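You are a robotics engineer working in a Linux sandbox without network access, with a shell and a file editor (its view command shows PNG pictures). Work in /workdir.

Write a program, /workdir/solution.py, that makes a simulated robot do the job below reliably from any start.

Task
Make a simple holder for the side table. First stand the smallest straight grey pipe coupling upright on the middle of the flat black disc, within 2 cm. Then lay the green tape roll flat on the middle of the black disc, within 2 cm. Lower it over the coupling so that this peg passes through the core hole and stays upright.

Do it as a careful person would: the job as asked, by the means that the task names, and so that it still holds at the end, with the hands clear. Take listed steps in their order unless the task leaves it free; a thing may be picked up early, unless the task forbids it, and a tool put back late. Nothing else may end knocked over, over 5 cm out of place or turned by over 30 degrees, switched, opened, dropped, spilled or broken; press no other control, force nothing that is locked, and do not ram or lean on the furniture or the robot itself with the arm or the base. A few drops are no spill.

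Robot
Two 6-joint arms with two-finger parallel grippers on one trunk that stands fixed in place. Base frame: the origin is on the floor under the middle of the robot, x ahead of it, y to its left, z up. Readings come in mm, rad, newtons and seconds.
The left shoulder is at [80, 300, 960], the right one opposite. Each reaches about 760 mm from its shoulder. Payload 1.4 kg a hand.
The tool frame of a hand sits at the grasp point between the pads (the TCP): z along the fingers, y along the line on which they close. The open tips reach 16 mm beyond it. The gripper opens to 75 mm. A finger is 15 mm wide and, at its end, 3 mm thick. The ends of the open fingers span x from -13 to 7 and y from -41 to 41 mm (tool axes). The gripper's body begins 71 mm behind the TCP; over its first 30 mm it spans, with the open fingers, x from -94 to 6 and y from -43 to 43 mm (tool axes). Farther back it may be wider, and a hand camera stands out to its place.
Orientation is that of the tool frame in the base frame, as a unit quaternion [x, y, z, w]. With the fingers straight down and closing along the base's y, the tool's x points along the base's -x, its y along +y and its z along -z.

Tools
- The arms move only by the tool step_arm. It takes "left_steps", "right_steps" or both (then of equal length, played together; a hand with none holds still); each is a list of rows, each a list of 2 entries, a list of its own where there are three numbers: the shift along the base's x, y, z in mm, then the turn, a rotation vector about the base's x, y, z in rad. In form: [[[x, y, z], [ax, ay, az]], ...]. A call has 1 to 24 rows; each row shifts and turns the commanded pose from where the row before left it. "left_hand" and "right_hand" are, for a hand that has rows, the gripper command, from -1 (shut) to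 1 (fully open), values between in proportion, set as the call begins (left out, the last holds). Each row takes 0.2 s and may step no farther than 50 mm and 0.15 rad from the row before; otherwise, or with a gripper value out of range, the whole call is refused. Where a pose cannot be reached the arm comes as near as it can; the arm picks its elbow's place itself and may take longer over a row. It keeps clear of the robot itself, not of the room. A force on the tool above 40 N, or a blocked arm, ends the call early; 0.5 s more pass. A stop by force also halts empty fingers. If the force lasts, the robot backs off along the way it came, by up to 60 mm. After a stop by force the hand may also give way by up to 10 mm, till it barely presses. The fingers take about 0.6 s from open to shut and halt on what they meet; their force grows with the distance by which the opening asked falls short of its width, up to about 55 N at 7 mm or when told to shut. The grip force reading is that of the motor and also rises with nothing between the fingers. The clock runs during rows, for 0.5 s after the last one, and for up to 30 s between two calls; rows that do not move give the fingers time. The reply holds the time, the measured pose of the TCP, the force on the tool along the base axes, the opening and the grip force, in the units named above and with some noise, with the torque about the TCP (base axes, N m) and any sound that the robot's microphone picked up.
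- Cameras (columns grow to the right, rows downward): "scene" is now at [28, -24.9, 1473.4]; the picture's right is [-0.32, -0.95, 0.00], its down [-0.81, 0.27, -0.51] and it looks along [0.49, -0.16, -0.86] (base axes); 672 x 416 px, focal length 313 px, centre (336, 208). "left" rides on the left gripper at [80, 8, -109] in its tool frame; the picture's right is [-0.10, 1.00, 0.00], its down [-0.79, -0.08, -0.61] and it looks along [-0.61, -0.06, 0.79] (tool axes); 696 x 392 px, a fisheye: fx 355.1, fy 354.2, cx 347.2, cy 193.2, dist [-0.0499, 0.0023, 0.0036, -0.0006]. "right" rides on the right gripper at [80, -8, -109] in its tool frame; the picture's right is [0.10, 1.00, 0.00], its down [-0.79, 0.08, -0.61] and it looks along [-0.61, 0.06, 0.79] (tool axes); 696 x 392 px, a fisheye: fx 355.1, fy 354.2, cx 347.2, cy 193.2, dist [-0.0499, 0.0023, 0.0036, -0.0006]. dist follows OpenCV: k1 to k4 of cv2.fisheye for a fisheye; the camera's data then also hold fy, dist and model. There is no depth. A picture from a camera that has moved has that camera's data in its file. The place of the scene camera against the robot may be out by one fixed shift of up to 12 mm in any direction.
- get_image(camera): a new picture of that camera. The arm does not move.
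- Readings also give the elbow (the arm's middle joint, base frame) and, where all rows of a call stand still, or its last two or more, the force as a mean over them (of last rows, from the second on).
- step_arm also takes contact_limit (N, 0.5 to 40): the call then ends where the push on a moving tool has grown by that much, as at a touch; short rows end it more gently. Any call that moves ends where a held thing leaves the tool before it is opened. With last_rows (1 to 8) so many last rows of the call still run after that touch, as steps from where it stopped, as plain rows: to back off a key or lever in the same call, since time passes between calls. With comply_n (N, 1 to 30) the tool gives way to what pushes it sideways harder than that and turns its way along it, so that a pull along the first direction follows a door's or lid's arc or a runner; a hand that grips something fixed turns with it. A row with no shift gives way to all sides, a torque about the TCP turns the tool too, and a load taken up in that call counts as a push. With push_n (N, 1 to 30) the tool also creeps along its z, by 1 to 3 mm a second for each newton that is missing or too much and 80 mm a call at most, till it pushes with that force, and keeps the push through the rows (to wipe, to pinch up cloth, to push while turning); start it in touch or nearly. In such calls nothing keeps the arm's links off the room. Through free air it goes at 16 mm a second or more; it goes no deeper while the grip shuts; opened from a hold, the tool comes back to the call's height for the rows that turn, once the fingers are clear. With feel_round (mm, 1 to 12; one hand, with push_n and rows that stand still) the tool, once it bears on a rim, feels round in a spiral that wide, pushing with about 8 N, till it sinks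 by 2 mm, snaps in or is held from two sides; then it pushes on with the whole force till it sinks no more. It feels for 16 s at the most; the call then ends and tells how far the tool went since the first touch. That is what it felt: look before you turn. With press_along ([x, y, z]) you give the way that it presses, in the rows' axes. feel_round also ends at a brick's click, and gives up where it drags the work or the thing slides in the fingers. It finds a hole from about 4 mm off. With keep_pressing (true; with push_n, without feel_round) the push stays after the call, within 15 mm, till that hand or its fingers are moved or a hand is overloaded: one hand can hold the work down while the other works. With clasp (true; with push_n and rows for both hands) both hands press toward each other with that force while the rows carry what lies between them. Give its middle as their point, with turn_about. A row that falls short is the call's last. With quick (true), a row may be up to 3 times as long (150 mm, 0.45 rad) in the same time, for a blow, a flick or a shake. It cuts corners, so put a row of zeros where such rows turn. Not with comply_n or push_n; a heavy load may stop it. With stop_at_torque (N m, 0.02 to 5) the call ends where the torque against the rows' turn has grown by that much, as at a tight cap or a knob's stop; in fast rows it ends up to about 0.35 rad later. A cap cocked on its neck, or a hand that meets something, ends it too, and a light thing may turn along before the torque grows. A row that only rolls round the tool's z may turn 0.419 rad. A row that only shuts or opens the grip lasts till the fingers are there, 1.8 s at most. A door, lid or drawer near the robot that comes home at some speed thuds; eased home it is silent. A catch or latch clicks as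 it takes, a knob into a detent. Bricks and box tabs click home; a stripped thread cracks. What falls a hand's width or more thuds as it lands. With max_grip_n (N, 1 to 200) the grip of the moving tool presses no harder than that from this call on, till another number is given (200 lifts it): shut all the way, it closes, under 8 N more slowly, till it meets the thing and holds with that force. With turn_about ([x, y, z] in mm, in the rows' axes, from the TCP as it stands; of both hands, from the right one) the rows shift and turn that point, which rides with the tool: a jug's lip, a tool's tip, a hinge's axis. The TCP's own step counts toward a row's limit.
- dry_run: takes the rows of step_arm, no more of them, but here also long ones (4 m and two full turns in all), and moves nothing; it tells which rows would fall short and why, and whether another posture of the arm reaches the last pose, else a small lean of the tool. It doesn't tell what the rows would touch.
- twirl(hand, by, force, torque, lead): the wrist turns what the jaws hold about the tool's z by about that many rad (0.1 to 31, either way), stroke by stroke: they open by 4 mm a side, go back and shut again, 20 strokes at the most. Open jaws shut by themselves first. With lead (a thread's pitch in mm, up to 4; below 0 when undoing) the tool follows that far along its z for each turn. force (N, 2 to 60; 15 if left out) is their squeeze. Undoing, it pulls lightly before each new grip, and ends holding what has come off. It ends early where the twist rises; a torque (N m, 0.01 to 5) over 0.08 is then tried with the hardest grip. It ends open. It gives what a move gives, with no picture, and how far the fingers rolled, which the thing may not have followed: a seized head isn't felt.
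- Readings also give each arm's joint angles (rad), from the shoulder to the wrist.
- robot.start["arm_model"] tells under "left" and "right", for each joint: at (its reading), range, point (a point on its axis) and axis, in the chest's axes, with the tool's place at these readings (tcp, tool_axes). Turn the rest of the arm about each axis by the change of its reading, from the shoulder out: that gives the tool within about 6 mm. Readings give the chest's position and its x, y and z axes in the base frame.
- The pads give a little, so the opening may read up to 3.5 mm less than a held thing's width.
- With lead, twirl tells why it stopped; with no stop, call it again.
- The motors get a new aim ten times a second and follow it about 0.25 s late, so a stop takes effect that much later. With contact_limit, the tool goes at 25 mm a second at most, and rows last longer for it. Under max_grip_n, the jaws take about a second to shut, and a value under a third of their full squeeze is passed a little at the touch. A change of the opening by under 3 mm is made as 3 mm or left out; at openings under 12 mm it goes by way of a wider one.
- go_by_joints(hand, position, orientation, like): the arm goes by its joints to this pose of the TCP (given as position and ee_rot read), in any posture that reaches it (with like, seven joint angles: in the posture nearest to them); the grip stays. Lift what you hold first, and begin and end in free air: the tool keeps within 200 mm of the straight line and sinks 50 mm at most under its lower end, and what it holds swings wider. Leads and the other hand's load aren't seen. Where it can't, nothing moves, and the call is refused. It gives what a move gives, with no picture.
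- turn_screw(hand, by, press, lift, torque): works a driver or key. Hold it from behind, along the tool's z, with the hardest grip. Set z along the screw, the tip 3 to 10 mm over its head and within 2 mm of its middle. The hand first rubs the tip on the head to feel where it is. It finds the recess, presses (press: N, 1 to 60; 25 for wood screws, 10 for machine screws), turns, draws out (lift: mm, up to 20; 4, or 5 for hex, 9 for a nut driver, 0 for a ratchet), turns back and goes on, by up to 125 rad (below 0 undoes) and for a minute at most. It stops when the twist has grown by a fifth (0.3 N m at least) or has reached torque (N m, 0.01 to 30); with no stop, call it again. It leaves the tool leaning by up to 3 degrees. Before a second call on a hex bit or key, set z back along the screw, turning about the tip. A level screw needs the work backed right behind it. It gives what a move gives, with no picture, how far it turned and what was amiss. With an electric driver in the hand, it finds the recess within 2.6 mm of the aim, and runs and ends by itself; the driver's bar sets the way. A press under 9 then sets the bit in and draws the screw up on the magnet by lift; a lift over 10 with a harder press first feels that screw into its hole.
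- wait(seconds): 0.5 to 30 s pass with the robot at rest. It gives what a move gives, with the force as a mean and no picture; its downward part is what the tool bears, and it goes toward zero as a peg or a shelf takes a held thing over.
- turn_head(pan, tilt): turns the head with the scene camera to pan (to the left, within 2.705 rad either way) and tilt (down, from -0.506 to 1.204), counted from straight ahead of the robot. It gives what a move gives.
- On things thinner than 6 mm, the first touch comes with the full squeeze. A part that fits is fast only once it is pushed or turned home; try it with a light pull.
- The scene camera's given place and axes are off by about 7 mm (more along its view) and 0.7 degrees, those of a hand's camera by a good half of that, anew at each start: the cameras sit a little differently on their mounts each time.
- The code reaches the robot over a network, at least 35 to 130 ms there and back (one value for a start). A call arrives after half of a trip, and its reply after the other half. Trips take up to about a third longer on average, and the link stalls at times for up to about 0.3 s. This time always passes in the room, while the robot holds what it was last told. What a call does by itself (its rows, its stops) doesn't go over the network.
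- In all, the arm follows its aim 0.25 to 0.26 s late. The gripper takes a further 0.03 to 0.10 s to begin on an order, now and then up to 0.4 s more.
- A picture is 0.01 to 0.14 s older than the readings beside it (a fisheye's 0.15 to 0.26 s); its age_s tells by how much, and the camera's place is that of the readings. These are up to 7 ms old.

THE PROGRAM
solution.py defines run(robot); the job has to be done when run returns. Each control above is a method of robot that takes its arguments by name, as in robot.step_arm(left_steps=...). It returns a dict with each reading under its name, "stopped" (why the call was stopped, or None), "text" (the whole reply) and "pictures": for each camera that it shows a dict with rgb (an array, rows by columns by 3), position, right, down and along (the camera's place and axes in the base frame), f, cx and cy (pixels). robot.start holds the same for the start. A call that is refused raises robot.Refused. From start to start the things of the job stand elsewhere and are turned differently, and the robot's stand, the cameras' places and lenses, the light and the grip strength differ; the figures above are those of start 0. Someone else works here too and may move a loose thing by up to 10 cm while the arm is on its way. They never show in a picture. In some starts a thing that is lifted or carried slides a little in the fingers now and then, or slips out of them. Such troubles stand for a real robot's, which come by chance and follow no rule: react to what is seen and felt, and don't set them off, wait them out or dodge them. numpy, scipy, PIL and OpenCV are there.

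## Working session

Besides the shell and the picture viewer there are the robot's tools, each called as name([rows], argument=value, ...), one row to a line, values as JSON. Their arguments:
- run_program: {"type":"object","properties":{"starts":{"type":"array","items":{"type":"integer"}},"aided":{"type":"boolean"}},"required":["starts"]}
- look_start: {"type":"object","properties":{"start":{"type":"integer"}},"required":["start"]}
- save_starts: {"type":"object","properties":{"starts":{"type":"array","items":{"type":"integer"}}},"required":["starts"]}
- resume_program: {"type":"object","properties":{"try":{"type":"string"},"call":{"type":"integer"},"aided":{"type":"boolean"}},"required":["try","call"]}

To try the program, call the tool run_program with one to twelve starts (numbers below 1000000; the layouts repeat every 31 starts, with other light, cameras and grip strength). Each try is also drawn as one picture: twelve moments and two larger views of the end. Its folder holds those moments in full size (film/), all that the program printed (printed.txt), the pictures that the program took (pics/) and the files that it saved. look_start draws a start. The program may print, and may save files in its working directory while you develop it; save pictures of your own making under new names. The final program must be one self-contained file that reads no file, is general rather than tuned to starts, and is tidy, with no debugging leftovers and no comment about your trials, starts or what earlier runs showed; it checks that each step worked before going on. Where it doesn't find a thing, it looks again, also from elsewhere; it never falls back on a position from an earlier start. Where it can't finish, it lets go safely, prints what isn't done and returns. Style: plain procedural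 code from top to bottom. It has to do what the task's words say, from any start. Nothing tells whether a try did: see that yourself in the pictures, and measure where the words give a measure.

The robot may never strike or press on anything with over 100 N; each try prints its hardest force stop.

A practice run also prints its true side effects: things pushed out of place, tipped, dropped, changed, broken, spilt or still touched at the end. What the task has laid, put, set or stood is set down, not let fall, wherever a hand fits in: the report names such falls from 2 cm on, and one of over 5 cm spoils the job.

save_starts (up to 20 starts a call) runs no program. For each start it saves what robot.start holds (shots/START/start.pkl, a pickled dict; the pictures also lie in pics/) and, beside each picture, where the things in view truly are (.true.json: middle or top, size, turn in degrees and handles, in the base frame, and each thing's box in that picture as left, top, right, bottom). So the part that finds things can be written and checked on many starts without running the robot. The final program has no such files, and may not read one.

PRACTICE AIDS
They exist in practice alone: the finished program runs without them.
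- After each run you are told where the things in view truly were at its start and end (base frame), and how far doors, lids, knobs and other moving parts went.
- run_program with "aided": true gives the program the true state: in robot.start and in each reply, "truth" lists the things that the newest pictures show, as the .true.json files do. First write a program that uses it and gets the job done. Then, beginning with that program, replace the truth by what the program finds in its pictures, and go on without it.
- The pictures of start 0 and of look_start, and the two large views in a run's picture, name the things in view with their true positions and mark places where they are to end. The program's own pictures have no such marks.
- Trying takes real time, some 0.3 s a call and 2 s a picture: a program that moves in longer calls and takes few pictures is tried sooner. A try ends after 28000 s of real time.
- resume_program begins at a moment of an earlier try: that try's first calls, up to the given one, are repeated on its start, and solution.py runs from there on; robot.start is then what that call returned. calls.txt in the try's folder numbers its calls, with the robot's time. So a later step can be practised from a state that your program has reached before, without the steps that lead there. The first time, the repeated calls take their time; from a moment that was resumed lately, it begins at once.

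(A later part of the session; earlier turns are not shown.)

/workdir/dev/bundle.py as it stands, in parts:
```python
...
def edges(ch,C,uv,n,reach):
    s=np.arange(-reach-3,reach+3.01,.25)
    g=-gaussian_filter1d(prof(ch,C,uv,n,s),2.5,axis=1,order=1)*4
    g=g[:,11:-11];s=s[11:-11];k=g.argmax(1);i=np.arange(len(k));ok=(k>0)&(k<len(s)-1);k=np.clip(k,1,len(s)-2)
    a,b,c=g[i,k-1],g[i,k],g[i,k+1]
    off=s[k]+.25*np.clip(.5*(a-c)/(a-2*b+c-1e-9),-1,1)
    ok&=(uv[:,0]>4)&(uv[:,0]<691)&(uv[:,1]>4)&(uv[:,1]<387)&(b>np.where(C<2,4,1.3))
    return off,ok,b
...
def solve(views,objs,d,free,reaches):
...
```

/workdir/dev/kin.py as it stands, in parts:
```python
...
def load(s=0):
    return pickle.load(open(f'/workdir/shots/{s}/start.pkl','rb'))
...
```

View /tmp/m.png

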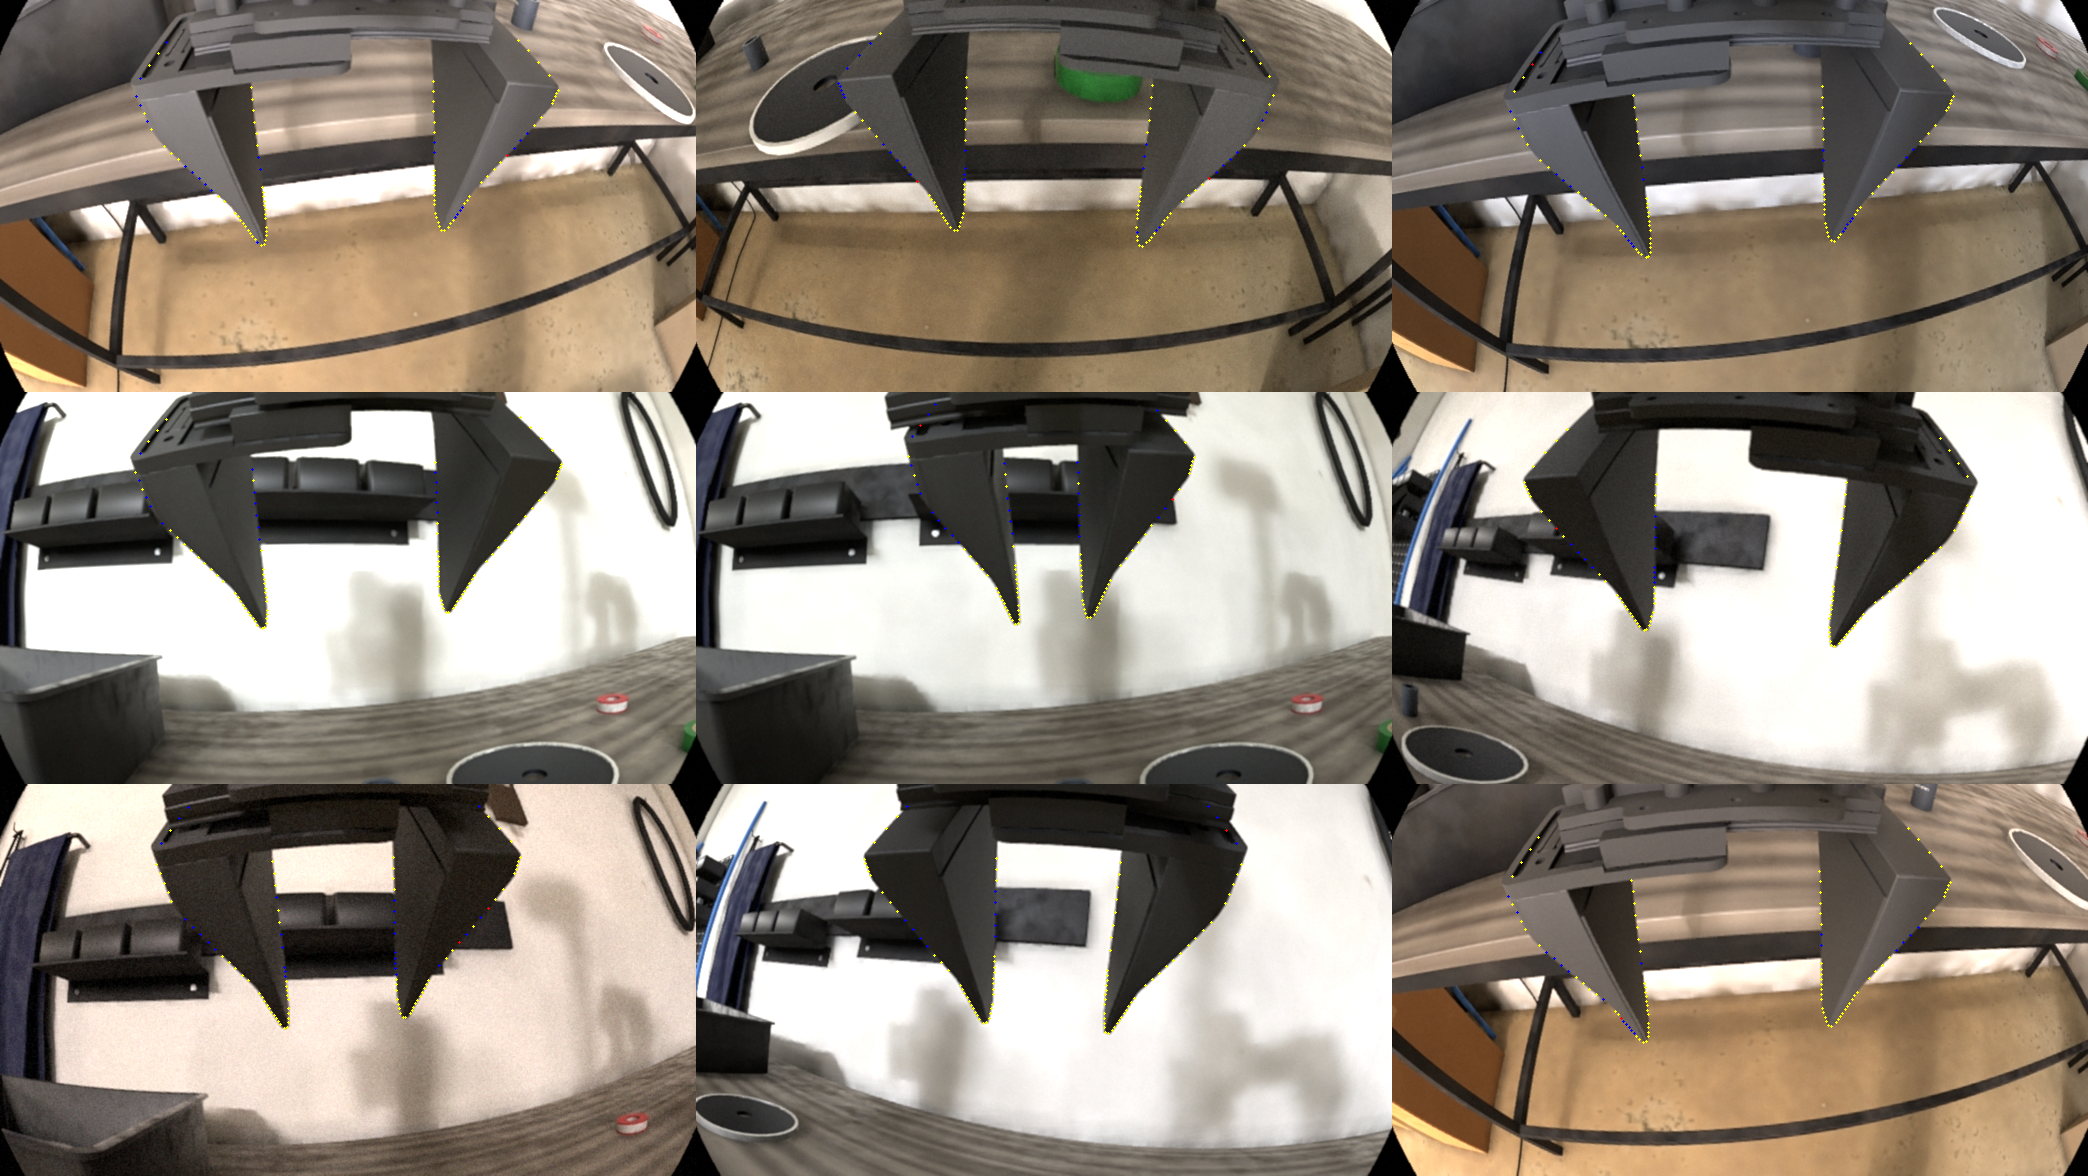

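View /tmp/m2.png

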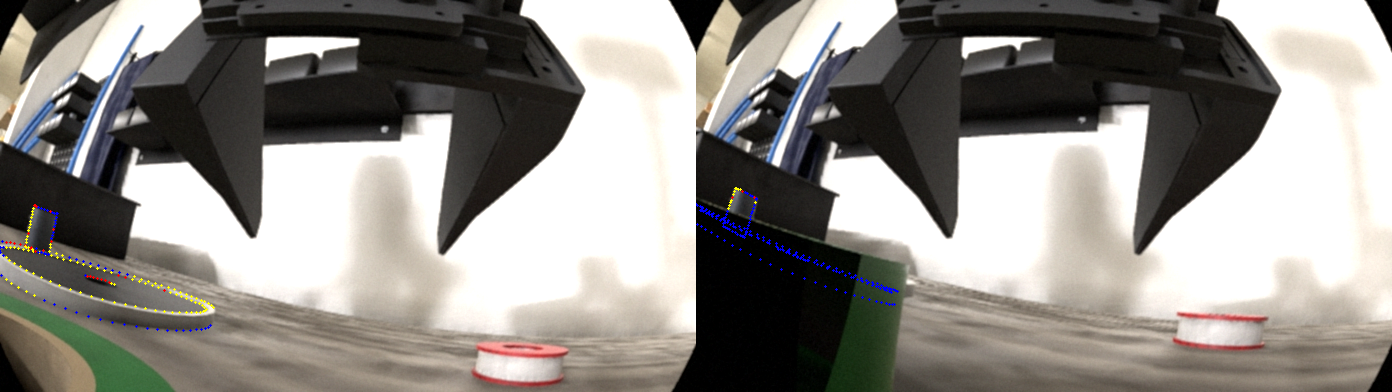

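```bash
cd /workdir/dev; cat > p1_vision.py <<'E'
"""Stand the small pipe coupling (the peg) on the black disc, then lower the green roll over it.

The head camera gives a rough map of the table. All close work goes by the hand cameras: the
known outlines of the things are fitted to the pictures, which also tells how the hand really
leans and how a thing sits in the fingers. Lengths are in mm, angles in rad.
"""
import cv2
import numpy as np
from scipy.ndimage import gaussian_filter1d, map_coordinates
from scipy.spatial.transform import Rotation

UP = np.array([0.0, 0.0, 1.0])
DEG = np.pi / 180

# The things.
RADIUS = {"peg": 13.6, "roll": 30.8, "disc": 78.8}
HEIGHT = {"peg": 39.2, "roll": 19.0, "disc": 8.2}
PEG_BORE, ROLL_CORE = 9.5, 20.4
DISC_BLACK, DISC_FACE = 74.6, 6.0
TABLE_GUESS = 860.0
TABLE_TINT = np.array([1.07, 1.0, 0.915])

# The hands, in the tool frame. A finger's corners count y from its inner face outward.
FINGER = np.array([[-48.5, 2.3, -31.0], [-18.4, 0.2, 1.2], [-5.3, 0.2, 16.2], [4.8, 0.3, 16.6],
                   [6.2, 2.5, 15.8], [6.2, 7.3, -11.8], [5.9, 24.2, -51.4], [6.0, 24.8, -62.0]])

# Picture layers: each is high on the thing whose outline is sought in it.
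LIGHT, DARK, GREEN, NOT_GREEN, BLUE = range(5)
LEAST_EDGE = np.array([3.5, 3.5, 1.5, 1.5, 0.9])


class Setback(Exception):
    """A step did not work out, so the table has to be looked over afresh."""


# ---------------------------------------------------------------- geometry

def unit(vector):
    return vector / (np.linalg.norm(vector, axis=-1, keepdims=True) + 1e-12)


def rotation(vector):
    return Rotation.from_rotvec(vector).as_matrix()


def turn_onto(a, b):
    """The shortest rotation vector that takes direction a to direction b."""
    return unit(np.cross(a, b)) * np.arctan2(np.linalg.norm(np.cross(a, b)), a @ b)


def flat(heading):
    return np.array([np.cos(heading), np.sin(heading), 0.0])


def apart(a, b):
    """Horizontal distance."""
    return np.hypot(a[0] - b[0], a[1] - b[1])


def grid(*spans):
    """All points of a grid given as (from, to, step) for each axis."""
    ticks = [np.arange(low, high + 1e-6, step) for low, high, step in spans]
    return np.stack(np.meshgrid(*ticks, indexing="ij"), -1).reshape(-1, len(spans))


def new_thing(kind, foot, axis=UP):
    """A thing is placed by the middle of its underside and the direction of its axis."""
    return {"kind": kind, "foot": np.array(foot, float), "axes": rotation(turn_onto(UP, axis))}


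def middle(thing):
    return thing["foot"] + thing["axes"][:, 2] * HEIGHT[thing["kind"]] / 2


def moved(thing, turn=np.eye(3), pivot=np.zeros(3), shift=np.zeros(3)):
    return dict(thing, foot=pivot + turn @ (thing["foot"] - pivot) + shift, axes=turn @ thing["axes"])


# ---------------------------------------------------------------- cameras

def camera_axes(picture):
    axes = np.array([picture["right"], picture["down"], picture["along"]], float).T
    return Rotation.from_matrix(axes).as_matrix()


def project(view, points):
    """Pixels at which points appear."""
    lens = view["lens"]
    x, y, z = np.moveaxis((points - view["place"]) @ view["axes"], -1, 0)
    if "dist" in lens:
        off = np.hypot(x, y) + 1e-9
        angle = np.arctan2(off, z)
        scale = angle * np.polyval([*lens["dist"][::-1], 1], np.minimum(angle, 1.5) ** 2) / off
    else:
        scale = 1 / np.maximum(z, 1e-3)
    return np.stack([lens["f"] * scale * x + lens["cx"],
                     lens.get("fy", lens["f"]) * scale * y + lens["cy"]], -1)


def new_view(picture, place, axes):
    hidden = np.ones(picture["rgb"].shape[:2], np.uint8)
    hidden[4:-4, 4:-4] = 0
    return {"lens": picture, "place": np.array(place, float), "axes": axes, "hidden": hidden}


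def colours_at(view, points):
    pixels = project(view, points)
    return np.stack([map_coordinates(plane, [pixels[..., 1], pixels[..., 0]], np.float32, order=1)
                     for plane in np.moveaxis(view["lens"]["rgb"], -1, 0)], -1)


def add_layers(view, cast):
    """Takes the colour cast out of the picture and splits it into the layers."""
    red, green, blue = np.moveaxis(view["lens"]["rgb"] * np.float32(cast.mean() / cast), -1, 0)
    light, greenness = (red + green + blue) / 3, green - (red + blue) / 2
    view["layers"] = np.stack([light, -light, greenness, -greenness, blue - red])


def hide(view, points):
    """Marks what lies behind a convex body as out of sight."""
    hull = cv2.convexHull(np.clip(project(view, points), -3000, 3000).astype(np.int32))
    cv2.fillConvexPoly(view["hidden"], hull, 1)
    cv2.polylines(view["hidden"], [hull], True, 1, 5)


def pixel_index(view, pixels):
    rows, columns = view["hidden"].shape
    return (np.clip(pixels[..., 1] + 0.5, 0, rows - 1).astype(int),
            np.clip(pixels[..., 0] + 0.5, 0, columns - 1).astype(int))


# ---------------------------------------------------------------- outlines

def arc(radius, height, angles, layer):
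    """Points of a circle with their tangents, outward directions and layer."""
    out = np.stack([np.cos(angles), np.sin(angles), 0 * angles], 1)
    return radius * out + height * UP, np.cross(UP, out), out, np.full(len(angles), layer)


def line(start, end, count, out, layer):
    points = start + np.outer((np.arange(count) + 0.5) / count * 0.86 + 0.07, end - start)
    return points, np.tile(unit(end - start), (count, 1)), np.tile(out, (count, 1)), np.full(count, layer)


def finger_corners(side, opening):
    return (FINGER + [0, opening / 2, 0]) * [1, side, 1]


def finger_outline(opening):
    parts = []
    for side in (1, -1):
        corners = finger_corners(side, opening)
        outs = [[0, -side, 0]] * 3 + [[1, 0, 1]] + [[0, side, 0]] * 3
        parts += [line(a, b, count, out, DARK)
                  for a, b, count, out in zip(corners, corners[1:], (8, 8, 4, 2, 10, 10, 3), outs)]
    return parts


def round_outline(kind, eye):
    """The edges of the disc, peg or roll that show from the eye, in the thing's own frame."""
    radius, height = RADIUS[kind], HEIGHT[kind]
    facing = np.arctan2(eye[1], eye[0])
    half = np.arccos(min(0.99, radius / (np.hypot(eye[0], eye[1]) + 1e-9)))
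    spread = np.linspace(-0.9, 0.9, {"peg": 16, "roll": 24, "disc": 36}[kind])
    near, far = facing + half * spread, facing + np.pi + (np.pi - half) * spread
    if kind == "disc":
        return [arc(radius, height, far, LIGHT), arc(radius, 0, near[::2], LIGHT),
                arc(DISC_BLACK, height, near, DARK), arc(DISC_BLACK, DISC_FACE, far, DARK)]
    layer = BLUE if kind == "peg" else GREEN
    parts = []
    for level, out in ((0, -UP), (height, UP)):
        points, tangents, _, layers = arc(radius, level, far if (eye - level * UP) @ out > 0 else near, layer)
        parts.append((points, tangents, np.tile(out, (len(points), 1)), layers))
    for out in (flat(facing - half), flat(facing + half)):
        for low, high in ((0, 0.42), (0.58, 1)) if kind == "peg" else ((0, 1),):
            parts.append(line(radius * out + low * height * UP, radius * out + high * height * UP, 10, out, layer))
    if eye[2] - height > 0.2 * np.linalg.norm(eye):
        circle = np.linspace(0, 2 * np.pi, 16, endpoint=False)
        parts.append(arc(PEG_BORE, height, circle, DARK) if kind == "peg" else arc(ROLL_CORE, height, circle, NOT_GREEN))
    return parts


def outline(view, thing):
    """A thing's outline: points, their outward normals in the picture, and layers."""
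    foot, axes = thing["foot"], thing["axes"]
    if thing["kind"] == "fingers":
        parts = finger_outline(thing["opening"])
    else:
        parts = round_outline(thing["kind"], (view["place"] - foot) @ axes)
    points, tangents, outs, layers = (np.concatenate(column) for column in zip(*parts))
    points = foot + points @ axes.T
    pixels = project(view, points)
    normals = unit(project(view, points + 0.01 * tangents @ axes.T) - pixels)[:, ::-1] * [1, -1]
    outward = project(view, points + 0.01 * outs @ axes.T) - pixels
    return points, normals * np.sign((normals * outward).sum(1, keepdims=True)), layers


def best_shift(view, thing, shifts, blur=2.0):
    """Of the given shifts of a thing, the one at which its outline lies best on edges."""
    points, normals, layers = (column[::2] for column in outline(view, thing))
    smooth = np.stack([cv2.GaussianBlur(layer, (0, 0), blur) for layer in view["layers"]])
    down, across = np.gradient(smooth * (blur / LEAST_EDGE[:, None, None]).astype(np.float32), axis=(1, 2))
    scores = []
    for some in np.array_split(shifts, len(shifts) // 3000 + 1):
        rows, columns = pixel_index(view, project(view, points + some[:, None]))
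        fall = -across[layers, rows, columns] * normals[:, 0] - down[layers, rows, columns] * normals[:, 1]
        scores.append((np.tanh(fall / 4) * (1 - view["hidden"][rows, columns])).mean(1))
    return shifts[np.concatenate(scores).argmax()]


def find_edges(view, thing, reach):
    """Looks for edges within reach of the outline.

    Gives the points where one was found, how their pixels go along the normal as they move,
    how far off the edges are, and how many points were in sight.
    """
    points, normals, layers = outline(view, thing)
    pixels = project(view, points)
    in_sight = view["hidden"][pixel_index(view, pixels)] == 0
    steps = np.arange(-reach - 3, reach + 3.01, 0.25)
    beside = normals[:, ::-1] * [1, -1]
    spots = (pixels[:, None, None] + steps[None, :, None, None] * normals[:, None, None]
             + np.array([-1, 0, 1])[None, None, :, None] * beside[:, None, None])
    index = [np.broadcast_to(layers[:, None, None], spots.shape[:3]), spots[..., 1], spots[..., 0]]
    profile = map_coordinates(view["layers"], index, order=1, mode="nearest").mean(2)
    fall = -4 * gaussian_filter1d(profile, 3.0, axis=1, order=1)[:, 11:-11]
    peak = np.clip(fall.argmax(1), 1, fall.shape[1] - 2)
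    before, top, after = (fall[np.arange(len(peak)), peak + k] for k in (-1, 0, 1))
    offsets = steps[11 + peak] + 0.125 * (before - after) / np.minimum(before - 2 * top + after, -1e-6)
    found = in_sight & (top > LEAST_EDGE[layers]) & (top >= before) & (top >= after)
    slopes = np.stack([((project(view, points + 0.01 * axis) - pixels) * normals).sum(1) * 100
                       for axis in np.eye(3)], 1)
    return points[found], slopes[found], offsets[found], in_sight.sum()


def fit(view, things, pivot, tilt, height, sideways=30.0, yaw=0.5, reaches=(8, 6, 4, 3, 2, 2)):
    """Fits things that tilt about the pivot and rise together, but slide and turn singly.

    tilt, height, sideways and yaw say how far off the given places may be. Each thing comes
    back with "hits", its outline points that lie on an edge, and "share", their share.
    """
    prior = 1 / np.array([tilt, tilt, height] + [sideways, sideways, yaw] * len(things)) ** 2
    total = np.zeros(len(prior))
    for reach in reaches:
        blocks, offsets = [], []
        for i, thing in enumerate(things):
            points, slopes, off, _ = find_edges(view, thing, reach)
            block = np.zeros((len(points), len(prior)))
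            block[:, :2] = np.cross(points - pivot, slopes)[:, :2]
            block[:, 2] = slopes[:, 2]
            block[:, 3 + 3 * i:5 + 3 * i] = slopes[:, :2]
            block[:, 5 + 3 * i] = np.cross(points - thing["foot"], slopes)[:, 2]
            blocks.append(block)
            offsets.append(off)
        slopes, offsets = np.concatenate(blocks), np.concatenate(offsets)
        step = np.zeros(len(prior))
        for scale in (reach, reach / 2, reach / 4, reach / 5):
            weighted = slopes.T / (1 + ((offsets - slopes @ step) / scale) ** 2)
            step = np.linalg.solve(weighted @ slopes + np.diag(prior), weighted @ offsets - prior * total)
        total += step
        things = [moved(moved(thing, rotation(own[2] * UP), thing["foot"]),
                        rotation([step[0], step[1], 0]), pivot, np.array([own[0], own[1], step[2]]))
                  for thing, own in zip(things, step[3:].reshape(-1, 3))]
    for thing in things:
        _, _, off, in_sight = find_edges(view, thing, 2)
        thing["hits"] = int((abs(off) < 0.9).sum())
        thing["share"] = thing["hits"] / max(in_sight, 1)
    return things


E
cat > p2_scene.py <<'E'
# ---------------------------------------------------------------- the head camera

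MAP_X, MAP_Y, MAP_STEP = (350, 950), (-650, 650), 4.0


def map_points(height):
    points = grid((*MAP_X, MAP_STEP), (*MAP_Y, MAP_STEP), (height, height, 1))
    return points.reshape(-1, int((MAP_Y[1] - MAP_Y[0]) / MAP_STEP) + 1, 3)


def map_value(chart, points):
    cells = (np.atleast_2d(points)[:, :2] - [MAP_X[0], MAP_Y[0]]) / MAP_STEP
    return map_coordinates(chart, cells.T, order=1, mode="nearest")


def tint(colours):
    """Blueness and greenness, whatever the brightness."""
    red, green, blue = np.moveaxis(np.log(cv2.GaussianBlur(colours, (0, 0), 0.8) + 4), -1, 0)
    return np.stack([blue - red, green - (red + blue) / 2], -1)


def blobs(mask):
    count, labels = cv2.connectedComponents(mask.astype(np.uint8))
    return [labels == i for i in range(1, count)]


def grown(mask, distance):
    return cv2.distanceTransform((~mask).astype(np.uint8), cv2.DIST_L2, 5) * MAP_STEP <= distance


def read_scene(picture):
    """Maps the table from a picture of the head camera. Things that aren't found are left out."""
    view = new_view(picture, picture["position"], camera_axes(picture))
    wood = np.median(colours_at(view, grid((540, 800, 10), (-400, 300, 10), (TABLE_GUESS, TABLE_GUESS, 1))), 0)
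    add_layers(view, wood / TABLE_TINT)
    disc = new_thing("disc", [650, 0, TABLE_GUESS])
    disc["foot"] += best_shift(view, disc, grid((-200, 220, 4), (-480, 480, 4), (0, 0, 1)), blur=1.0)
    disc, = fit(view, [disc], disc["foot"], tilt=0.1 * DEG, height=15, reaches=(3, 3, 2, 2, 2))
    if disc["share"] < 0.4 or disc["hits"] < 40:
        return {}
    top = disc["foot"][2]
    table = {"disc": new_thing("disc", disc["foot"]), "top": top}

    points = map_points(top)
    wood_tint = tint(np.float32([[wood]]))[0, 0]
    blueness, greenness = np.moveaxis(tint(colours_at(view, points)) - wood_tint, -1, 0)
    bare = (abs(blueness) < 0.09) & (abs(greenness) < 0.06)
    bare = cv2.morphologyEx(bare.astype(np.uint8), cv2.MORPH_OPEN, np.ones((5, 5))) > 0
    table["edge"] = points[np.argmax(bare.mean(1) > 0.3), 0, 0]
    on_table = points[..., 0] > table["edge"] + 8
    on_disc = np.linalg.norm(points - disc["foot"], axis=-1) < RADIUS["disc"] + 12
    table["clutter"] = cv2.morphologyEx((~bare & on_table).astype(np.uint8), cv2.MORPH_OPEN, np.ones((3, 3))) > 0

    for kind, layer, least, area in (("roll", 1, 0.25, 3200), ("peg", 0, 0.24, 1400)):
        points = map_points(top + 0.55 * HEIGHT[kind])
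        shade = (tint(colours_at(view, points)) - wood_tint)
        mask = (shade[..., layer] > least) & (points[..., 0] > table["edge"])
        if kind == "peg":
            mask &= (shade[..., 1] < 0.1) & (~on_disc | (shade[..., 0] > 0.31))
        best = 0.3
        for blob in blobs(mask):
            size = blob.sum() * MAP_STEP ** 2 / area
            if not 0.15 < size < 2.5:
                continue
            around = grown(blob, 36) & ~grown(blob, 16) & on_table
            score = (bare | on_disc)[around].mean() * min(size, 1 / size) ** 0.5
            if score > best:
                best, table[kind] = score, new_thing(kind, [*points[blob].mean(0)[:2], top])
                table[kind]["score"] = score, size
    return table


E
cat > t_scene.py <<'E'
exec(open('p1_vision.py').read()+open('p2_scene.py').read())
import pickle,json,time
np.set_printoptions(suppress=True,linewidth=200,precision=1)
ims=[]
for s in range(31):
    d=pickle.load(open(f'/workdir/shots/{s}/start.pkl','rb'));th={}
    for c in ['scene','left','right']:
        for t in json.load(open(f'/workdir/shots/{s}/pics/000_{c}.true.json'))['things']:
            if t['size'][0]!=40: th[t['name']]=np.array(t['centre'])
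    t0=time.time();T=read_scene(d['pictures']['scene']);t0=time.time()-t0
    if not T: print(s,'none');continue
    e=T['disc']['foot'][:2]-th['reactor disc'][:2]
    print(s,'%.1fs'%t0,'disc',e,'top %.0f'%T['top'],'edge',T['edge']-e[0].round(),*[(k,T[k]['foot'][:2]-th[n][:2]-e,np.round(T[k]['score'],2).tolist()) if k in T else (k,None) for k,n in(('peg','pipe coupling'),('roll','insulating tape'))])
    ims.append(T['clutter'][::-1,::-1]*200+30)
ims+=[ims[0]*0]*5
cv2.imwrite('/tmp/m.png',np.vstack([np.hstack(ims[i:i+5]) for i in range(0,30,5)]).astype(np.uint8))
E
python3 t_scene.py
```

```text
0 0.3s disc [-6.1  5.9] top 857 edge 456.0 ('peg', array([-4.3,  1. ]), [0.74, 0.66]) ('roll', None)
1 0.3s disc [13.4  8.7] top 858 edge 461.0 ('peg', array([-5.2, -1.9]), [0.6, 0.45]) ('roll', array([-9.4, 17.2]), [0.34, 0.56])
2 0.2s disc [-6.6  4.9] top 861 edge 461.0 ('peg', array([-3.1,  1.1]), [0.56, 0.4]) ('roll', array([-7.6, -1.1]), [0.87, 0.8])
3 0.2s disc [0.1 9.8] top 853 edge 458.0 ('peg', array([-6.7,  0.1]), [0.69, 0.56]) ('roll', array([-11. ,   2.9]), [0.82, 0.8])
4 0.2s disc [-11.5   6.8] top 860 edge 453.0 ('peg', None) ('roll', array([-7.5, -0.8]), [0.9, 0.85])
5 0.2s disc [-3.4 -0.6] top 853 edge 457.0 ('peg', array([-2.4, -0.3]), [0.74, 0.65]) ('roll', array([-7.9, -2.1]), [0.95, 0.94])
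6 0.2s disc [12.5 -8.7] top 866 edge 461.0 ('peg', None) ('roll', array([-9.6, -0.4]), [0.81, 0.8])
7 0.3s disc [ 5.7 -3.7] top 868 edge 456.0 ('peg', array([-4.5, -1.8]), [0.73, 0.61]) ('roll', array([-3.6,  1.6]), [0.85, 0.88])
8 0.2s disc [ -3.3 -16.6] top 873 edge 505.0 ('peg', array([-1.1,  0.3]), [0.72, 0.64]) ('roll', array([-3.4, -0.2]), [0.86, 0.82])
9 0.2s disc [ 6.8 -4. ] top 866 edge 459.0 ('peg', array([-2.9,  0.8]), [0.77, 0.67]) ('roll', array([-9.3,  1.6]), [0.86, 0.8])
10 0.2s disc [12.  -5.9] top 858 edge 506.0 ('peg', array([-6.9, -1.8]), [0.63, 0.59]) ('roll', array([-8.1, -0.7]), [0.87, 0.86])
11 0.2s disc [-7.8  5.9] top 867 edge 454.0 ('peg', array([-6. , -0.5]), [0.72, 0.59]) ('roll', array([-5.1,  1. ]), [0.72, 0.84])
12 0.2s disc [ 6.8 -7.5] top 858 edge 459.0 ('peg', array([-5.9, -1.2]), [0.78, 0.72]) ('roll', None)
13 0.3s disc [  7.1 -26.3] top 840 edge 459.0 ('peg', array([-4.1,  1.4]), [0.65, 0.51]) ('roll', array([-0.6, -1.4]), [0.64, 0.74])
14 0.2s disc [12.1 -8.9] top 861 edge 454.0 ('peg', array([-3. ,  0.6]), [0.82, 0.85]) ('roll', array([-9.4, -1.3]), [0.87, 0.8])
15 0.2s disc [8.9 0.9] top 857 edge 501.0 ('peg', array([-5.5, -0.2]), [0.81, 0.77]) ('roll', array([-6.9, 11.3]), [0.47, 0.62])
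16 0.2s disc [  2.9 -10. ] top 871 edge 455.0 ('peg', array([-5.8,  1.5]), [0.58, 0.42]) ('roll', array([-7.4,  0.1]), [0.9, 0.84])
17 0.2s disc [ 0.8 20.8] top 856 edge 461.0 ('peg', array([-13.9,  -2.2]), [0.35, 0.47]) ('roll', array([-6. , -1.1]), [0.86, 0.78])
18 0.2s disc [14.8  3.6] top 858 edge 455.0 ('peg', array([-5.2, -0.9]), [0.68, 0.54]) ('roll', array([-6.6, -0.8]), [0.88, 0.82])
19 0.2s disc [-2.9  2.2] top 867 edge 449.0 ('peg', array([-2.6,  0.6]), [0.79, 0.79]) ('roll', array([-6.1, -1. ]), [0.89, 0.82])
20 0.2s disc [8.7 1.9] top 864 edge 457.0 ('peg', None) ('roll', array([-8.9,  4.8]), [0.67, 0.74])
21 0.2s disc [-9.6 12.1] top 877 edge 460.0 ('peg', array([-2.2,  0.8]), [0.85, 0.99]) ('roll', array([-4.4, -0.8]), [0.9, 0.82])
22 0.2s disc [11.   1.3] top 858 edge 455.0 ('peg', array([-5. ,  0.3]), [0.71, 0.63]) ('roll', array([16.4,  8.4]), [0.31, 0.34])
23 0.3s disc [-6.4 -6.1] top 856 edge 464.0 ('peg', None) ('roll', array([-2.1, -1.6]), [0.9, 0.84])
24 0.3s disc [  3.6 -10.3] top 855 edge 458.0 ('peg', array([-7.1, -1.8]), [0.73, 0.66]) ('roll', array([-2.2, -1.1]), [0.93, 0.92])
25 0.3s disc [ 1.5 -4.9] top 854 edge 461.0 ('peg', array([-9.8, -0.4]), [0.76, 0.69]) ('roll', array([-1.5, -0.3]), [0.82, 0.85])
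26 0.3s disc [-3.  -3.2] top 844 edge 457.0 ('peg', array([-3.4,  0.3]), [0.7, 0.55]) ('roll', array([-5.8, -0.1]), [0.9, 0.89])
27 0.3s disc [11.4 -7.1] top 860 edge 459.0 ('peg', array([-4.3, -1.7]), [0.77, 0.7]) ('roll', array([-7.2,  1.9]), [0.87, 0.86])
28 0.3s disc [8.  1.1] top 859 edge 506.0 ('peg', array([-8.9, -2.7]), [0.55, 0.58]) ('roll', array([-4.5,  0.8]), [0.9, 0.86])
29 0.2s disc [  7.3 -12.3] top 865 edge 459.0 ('peg', array([-1.5,  2.2]), [0.79, 0.75]) ('roll', None)
30 0.2s disc [-12.7   2.4] top 865 edge 463.0 ('peg', array([-6.8, -0.1]), [0.53, 0.37]) ('roll', array([-4.5,  3.3]), [0.74, 0.76])
```

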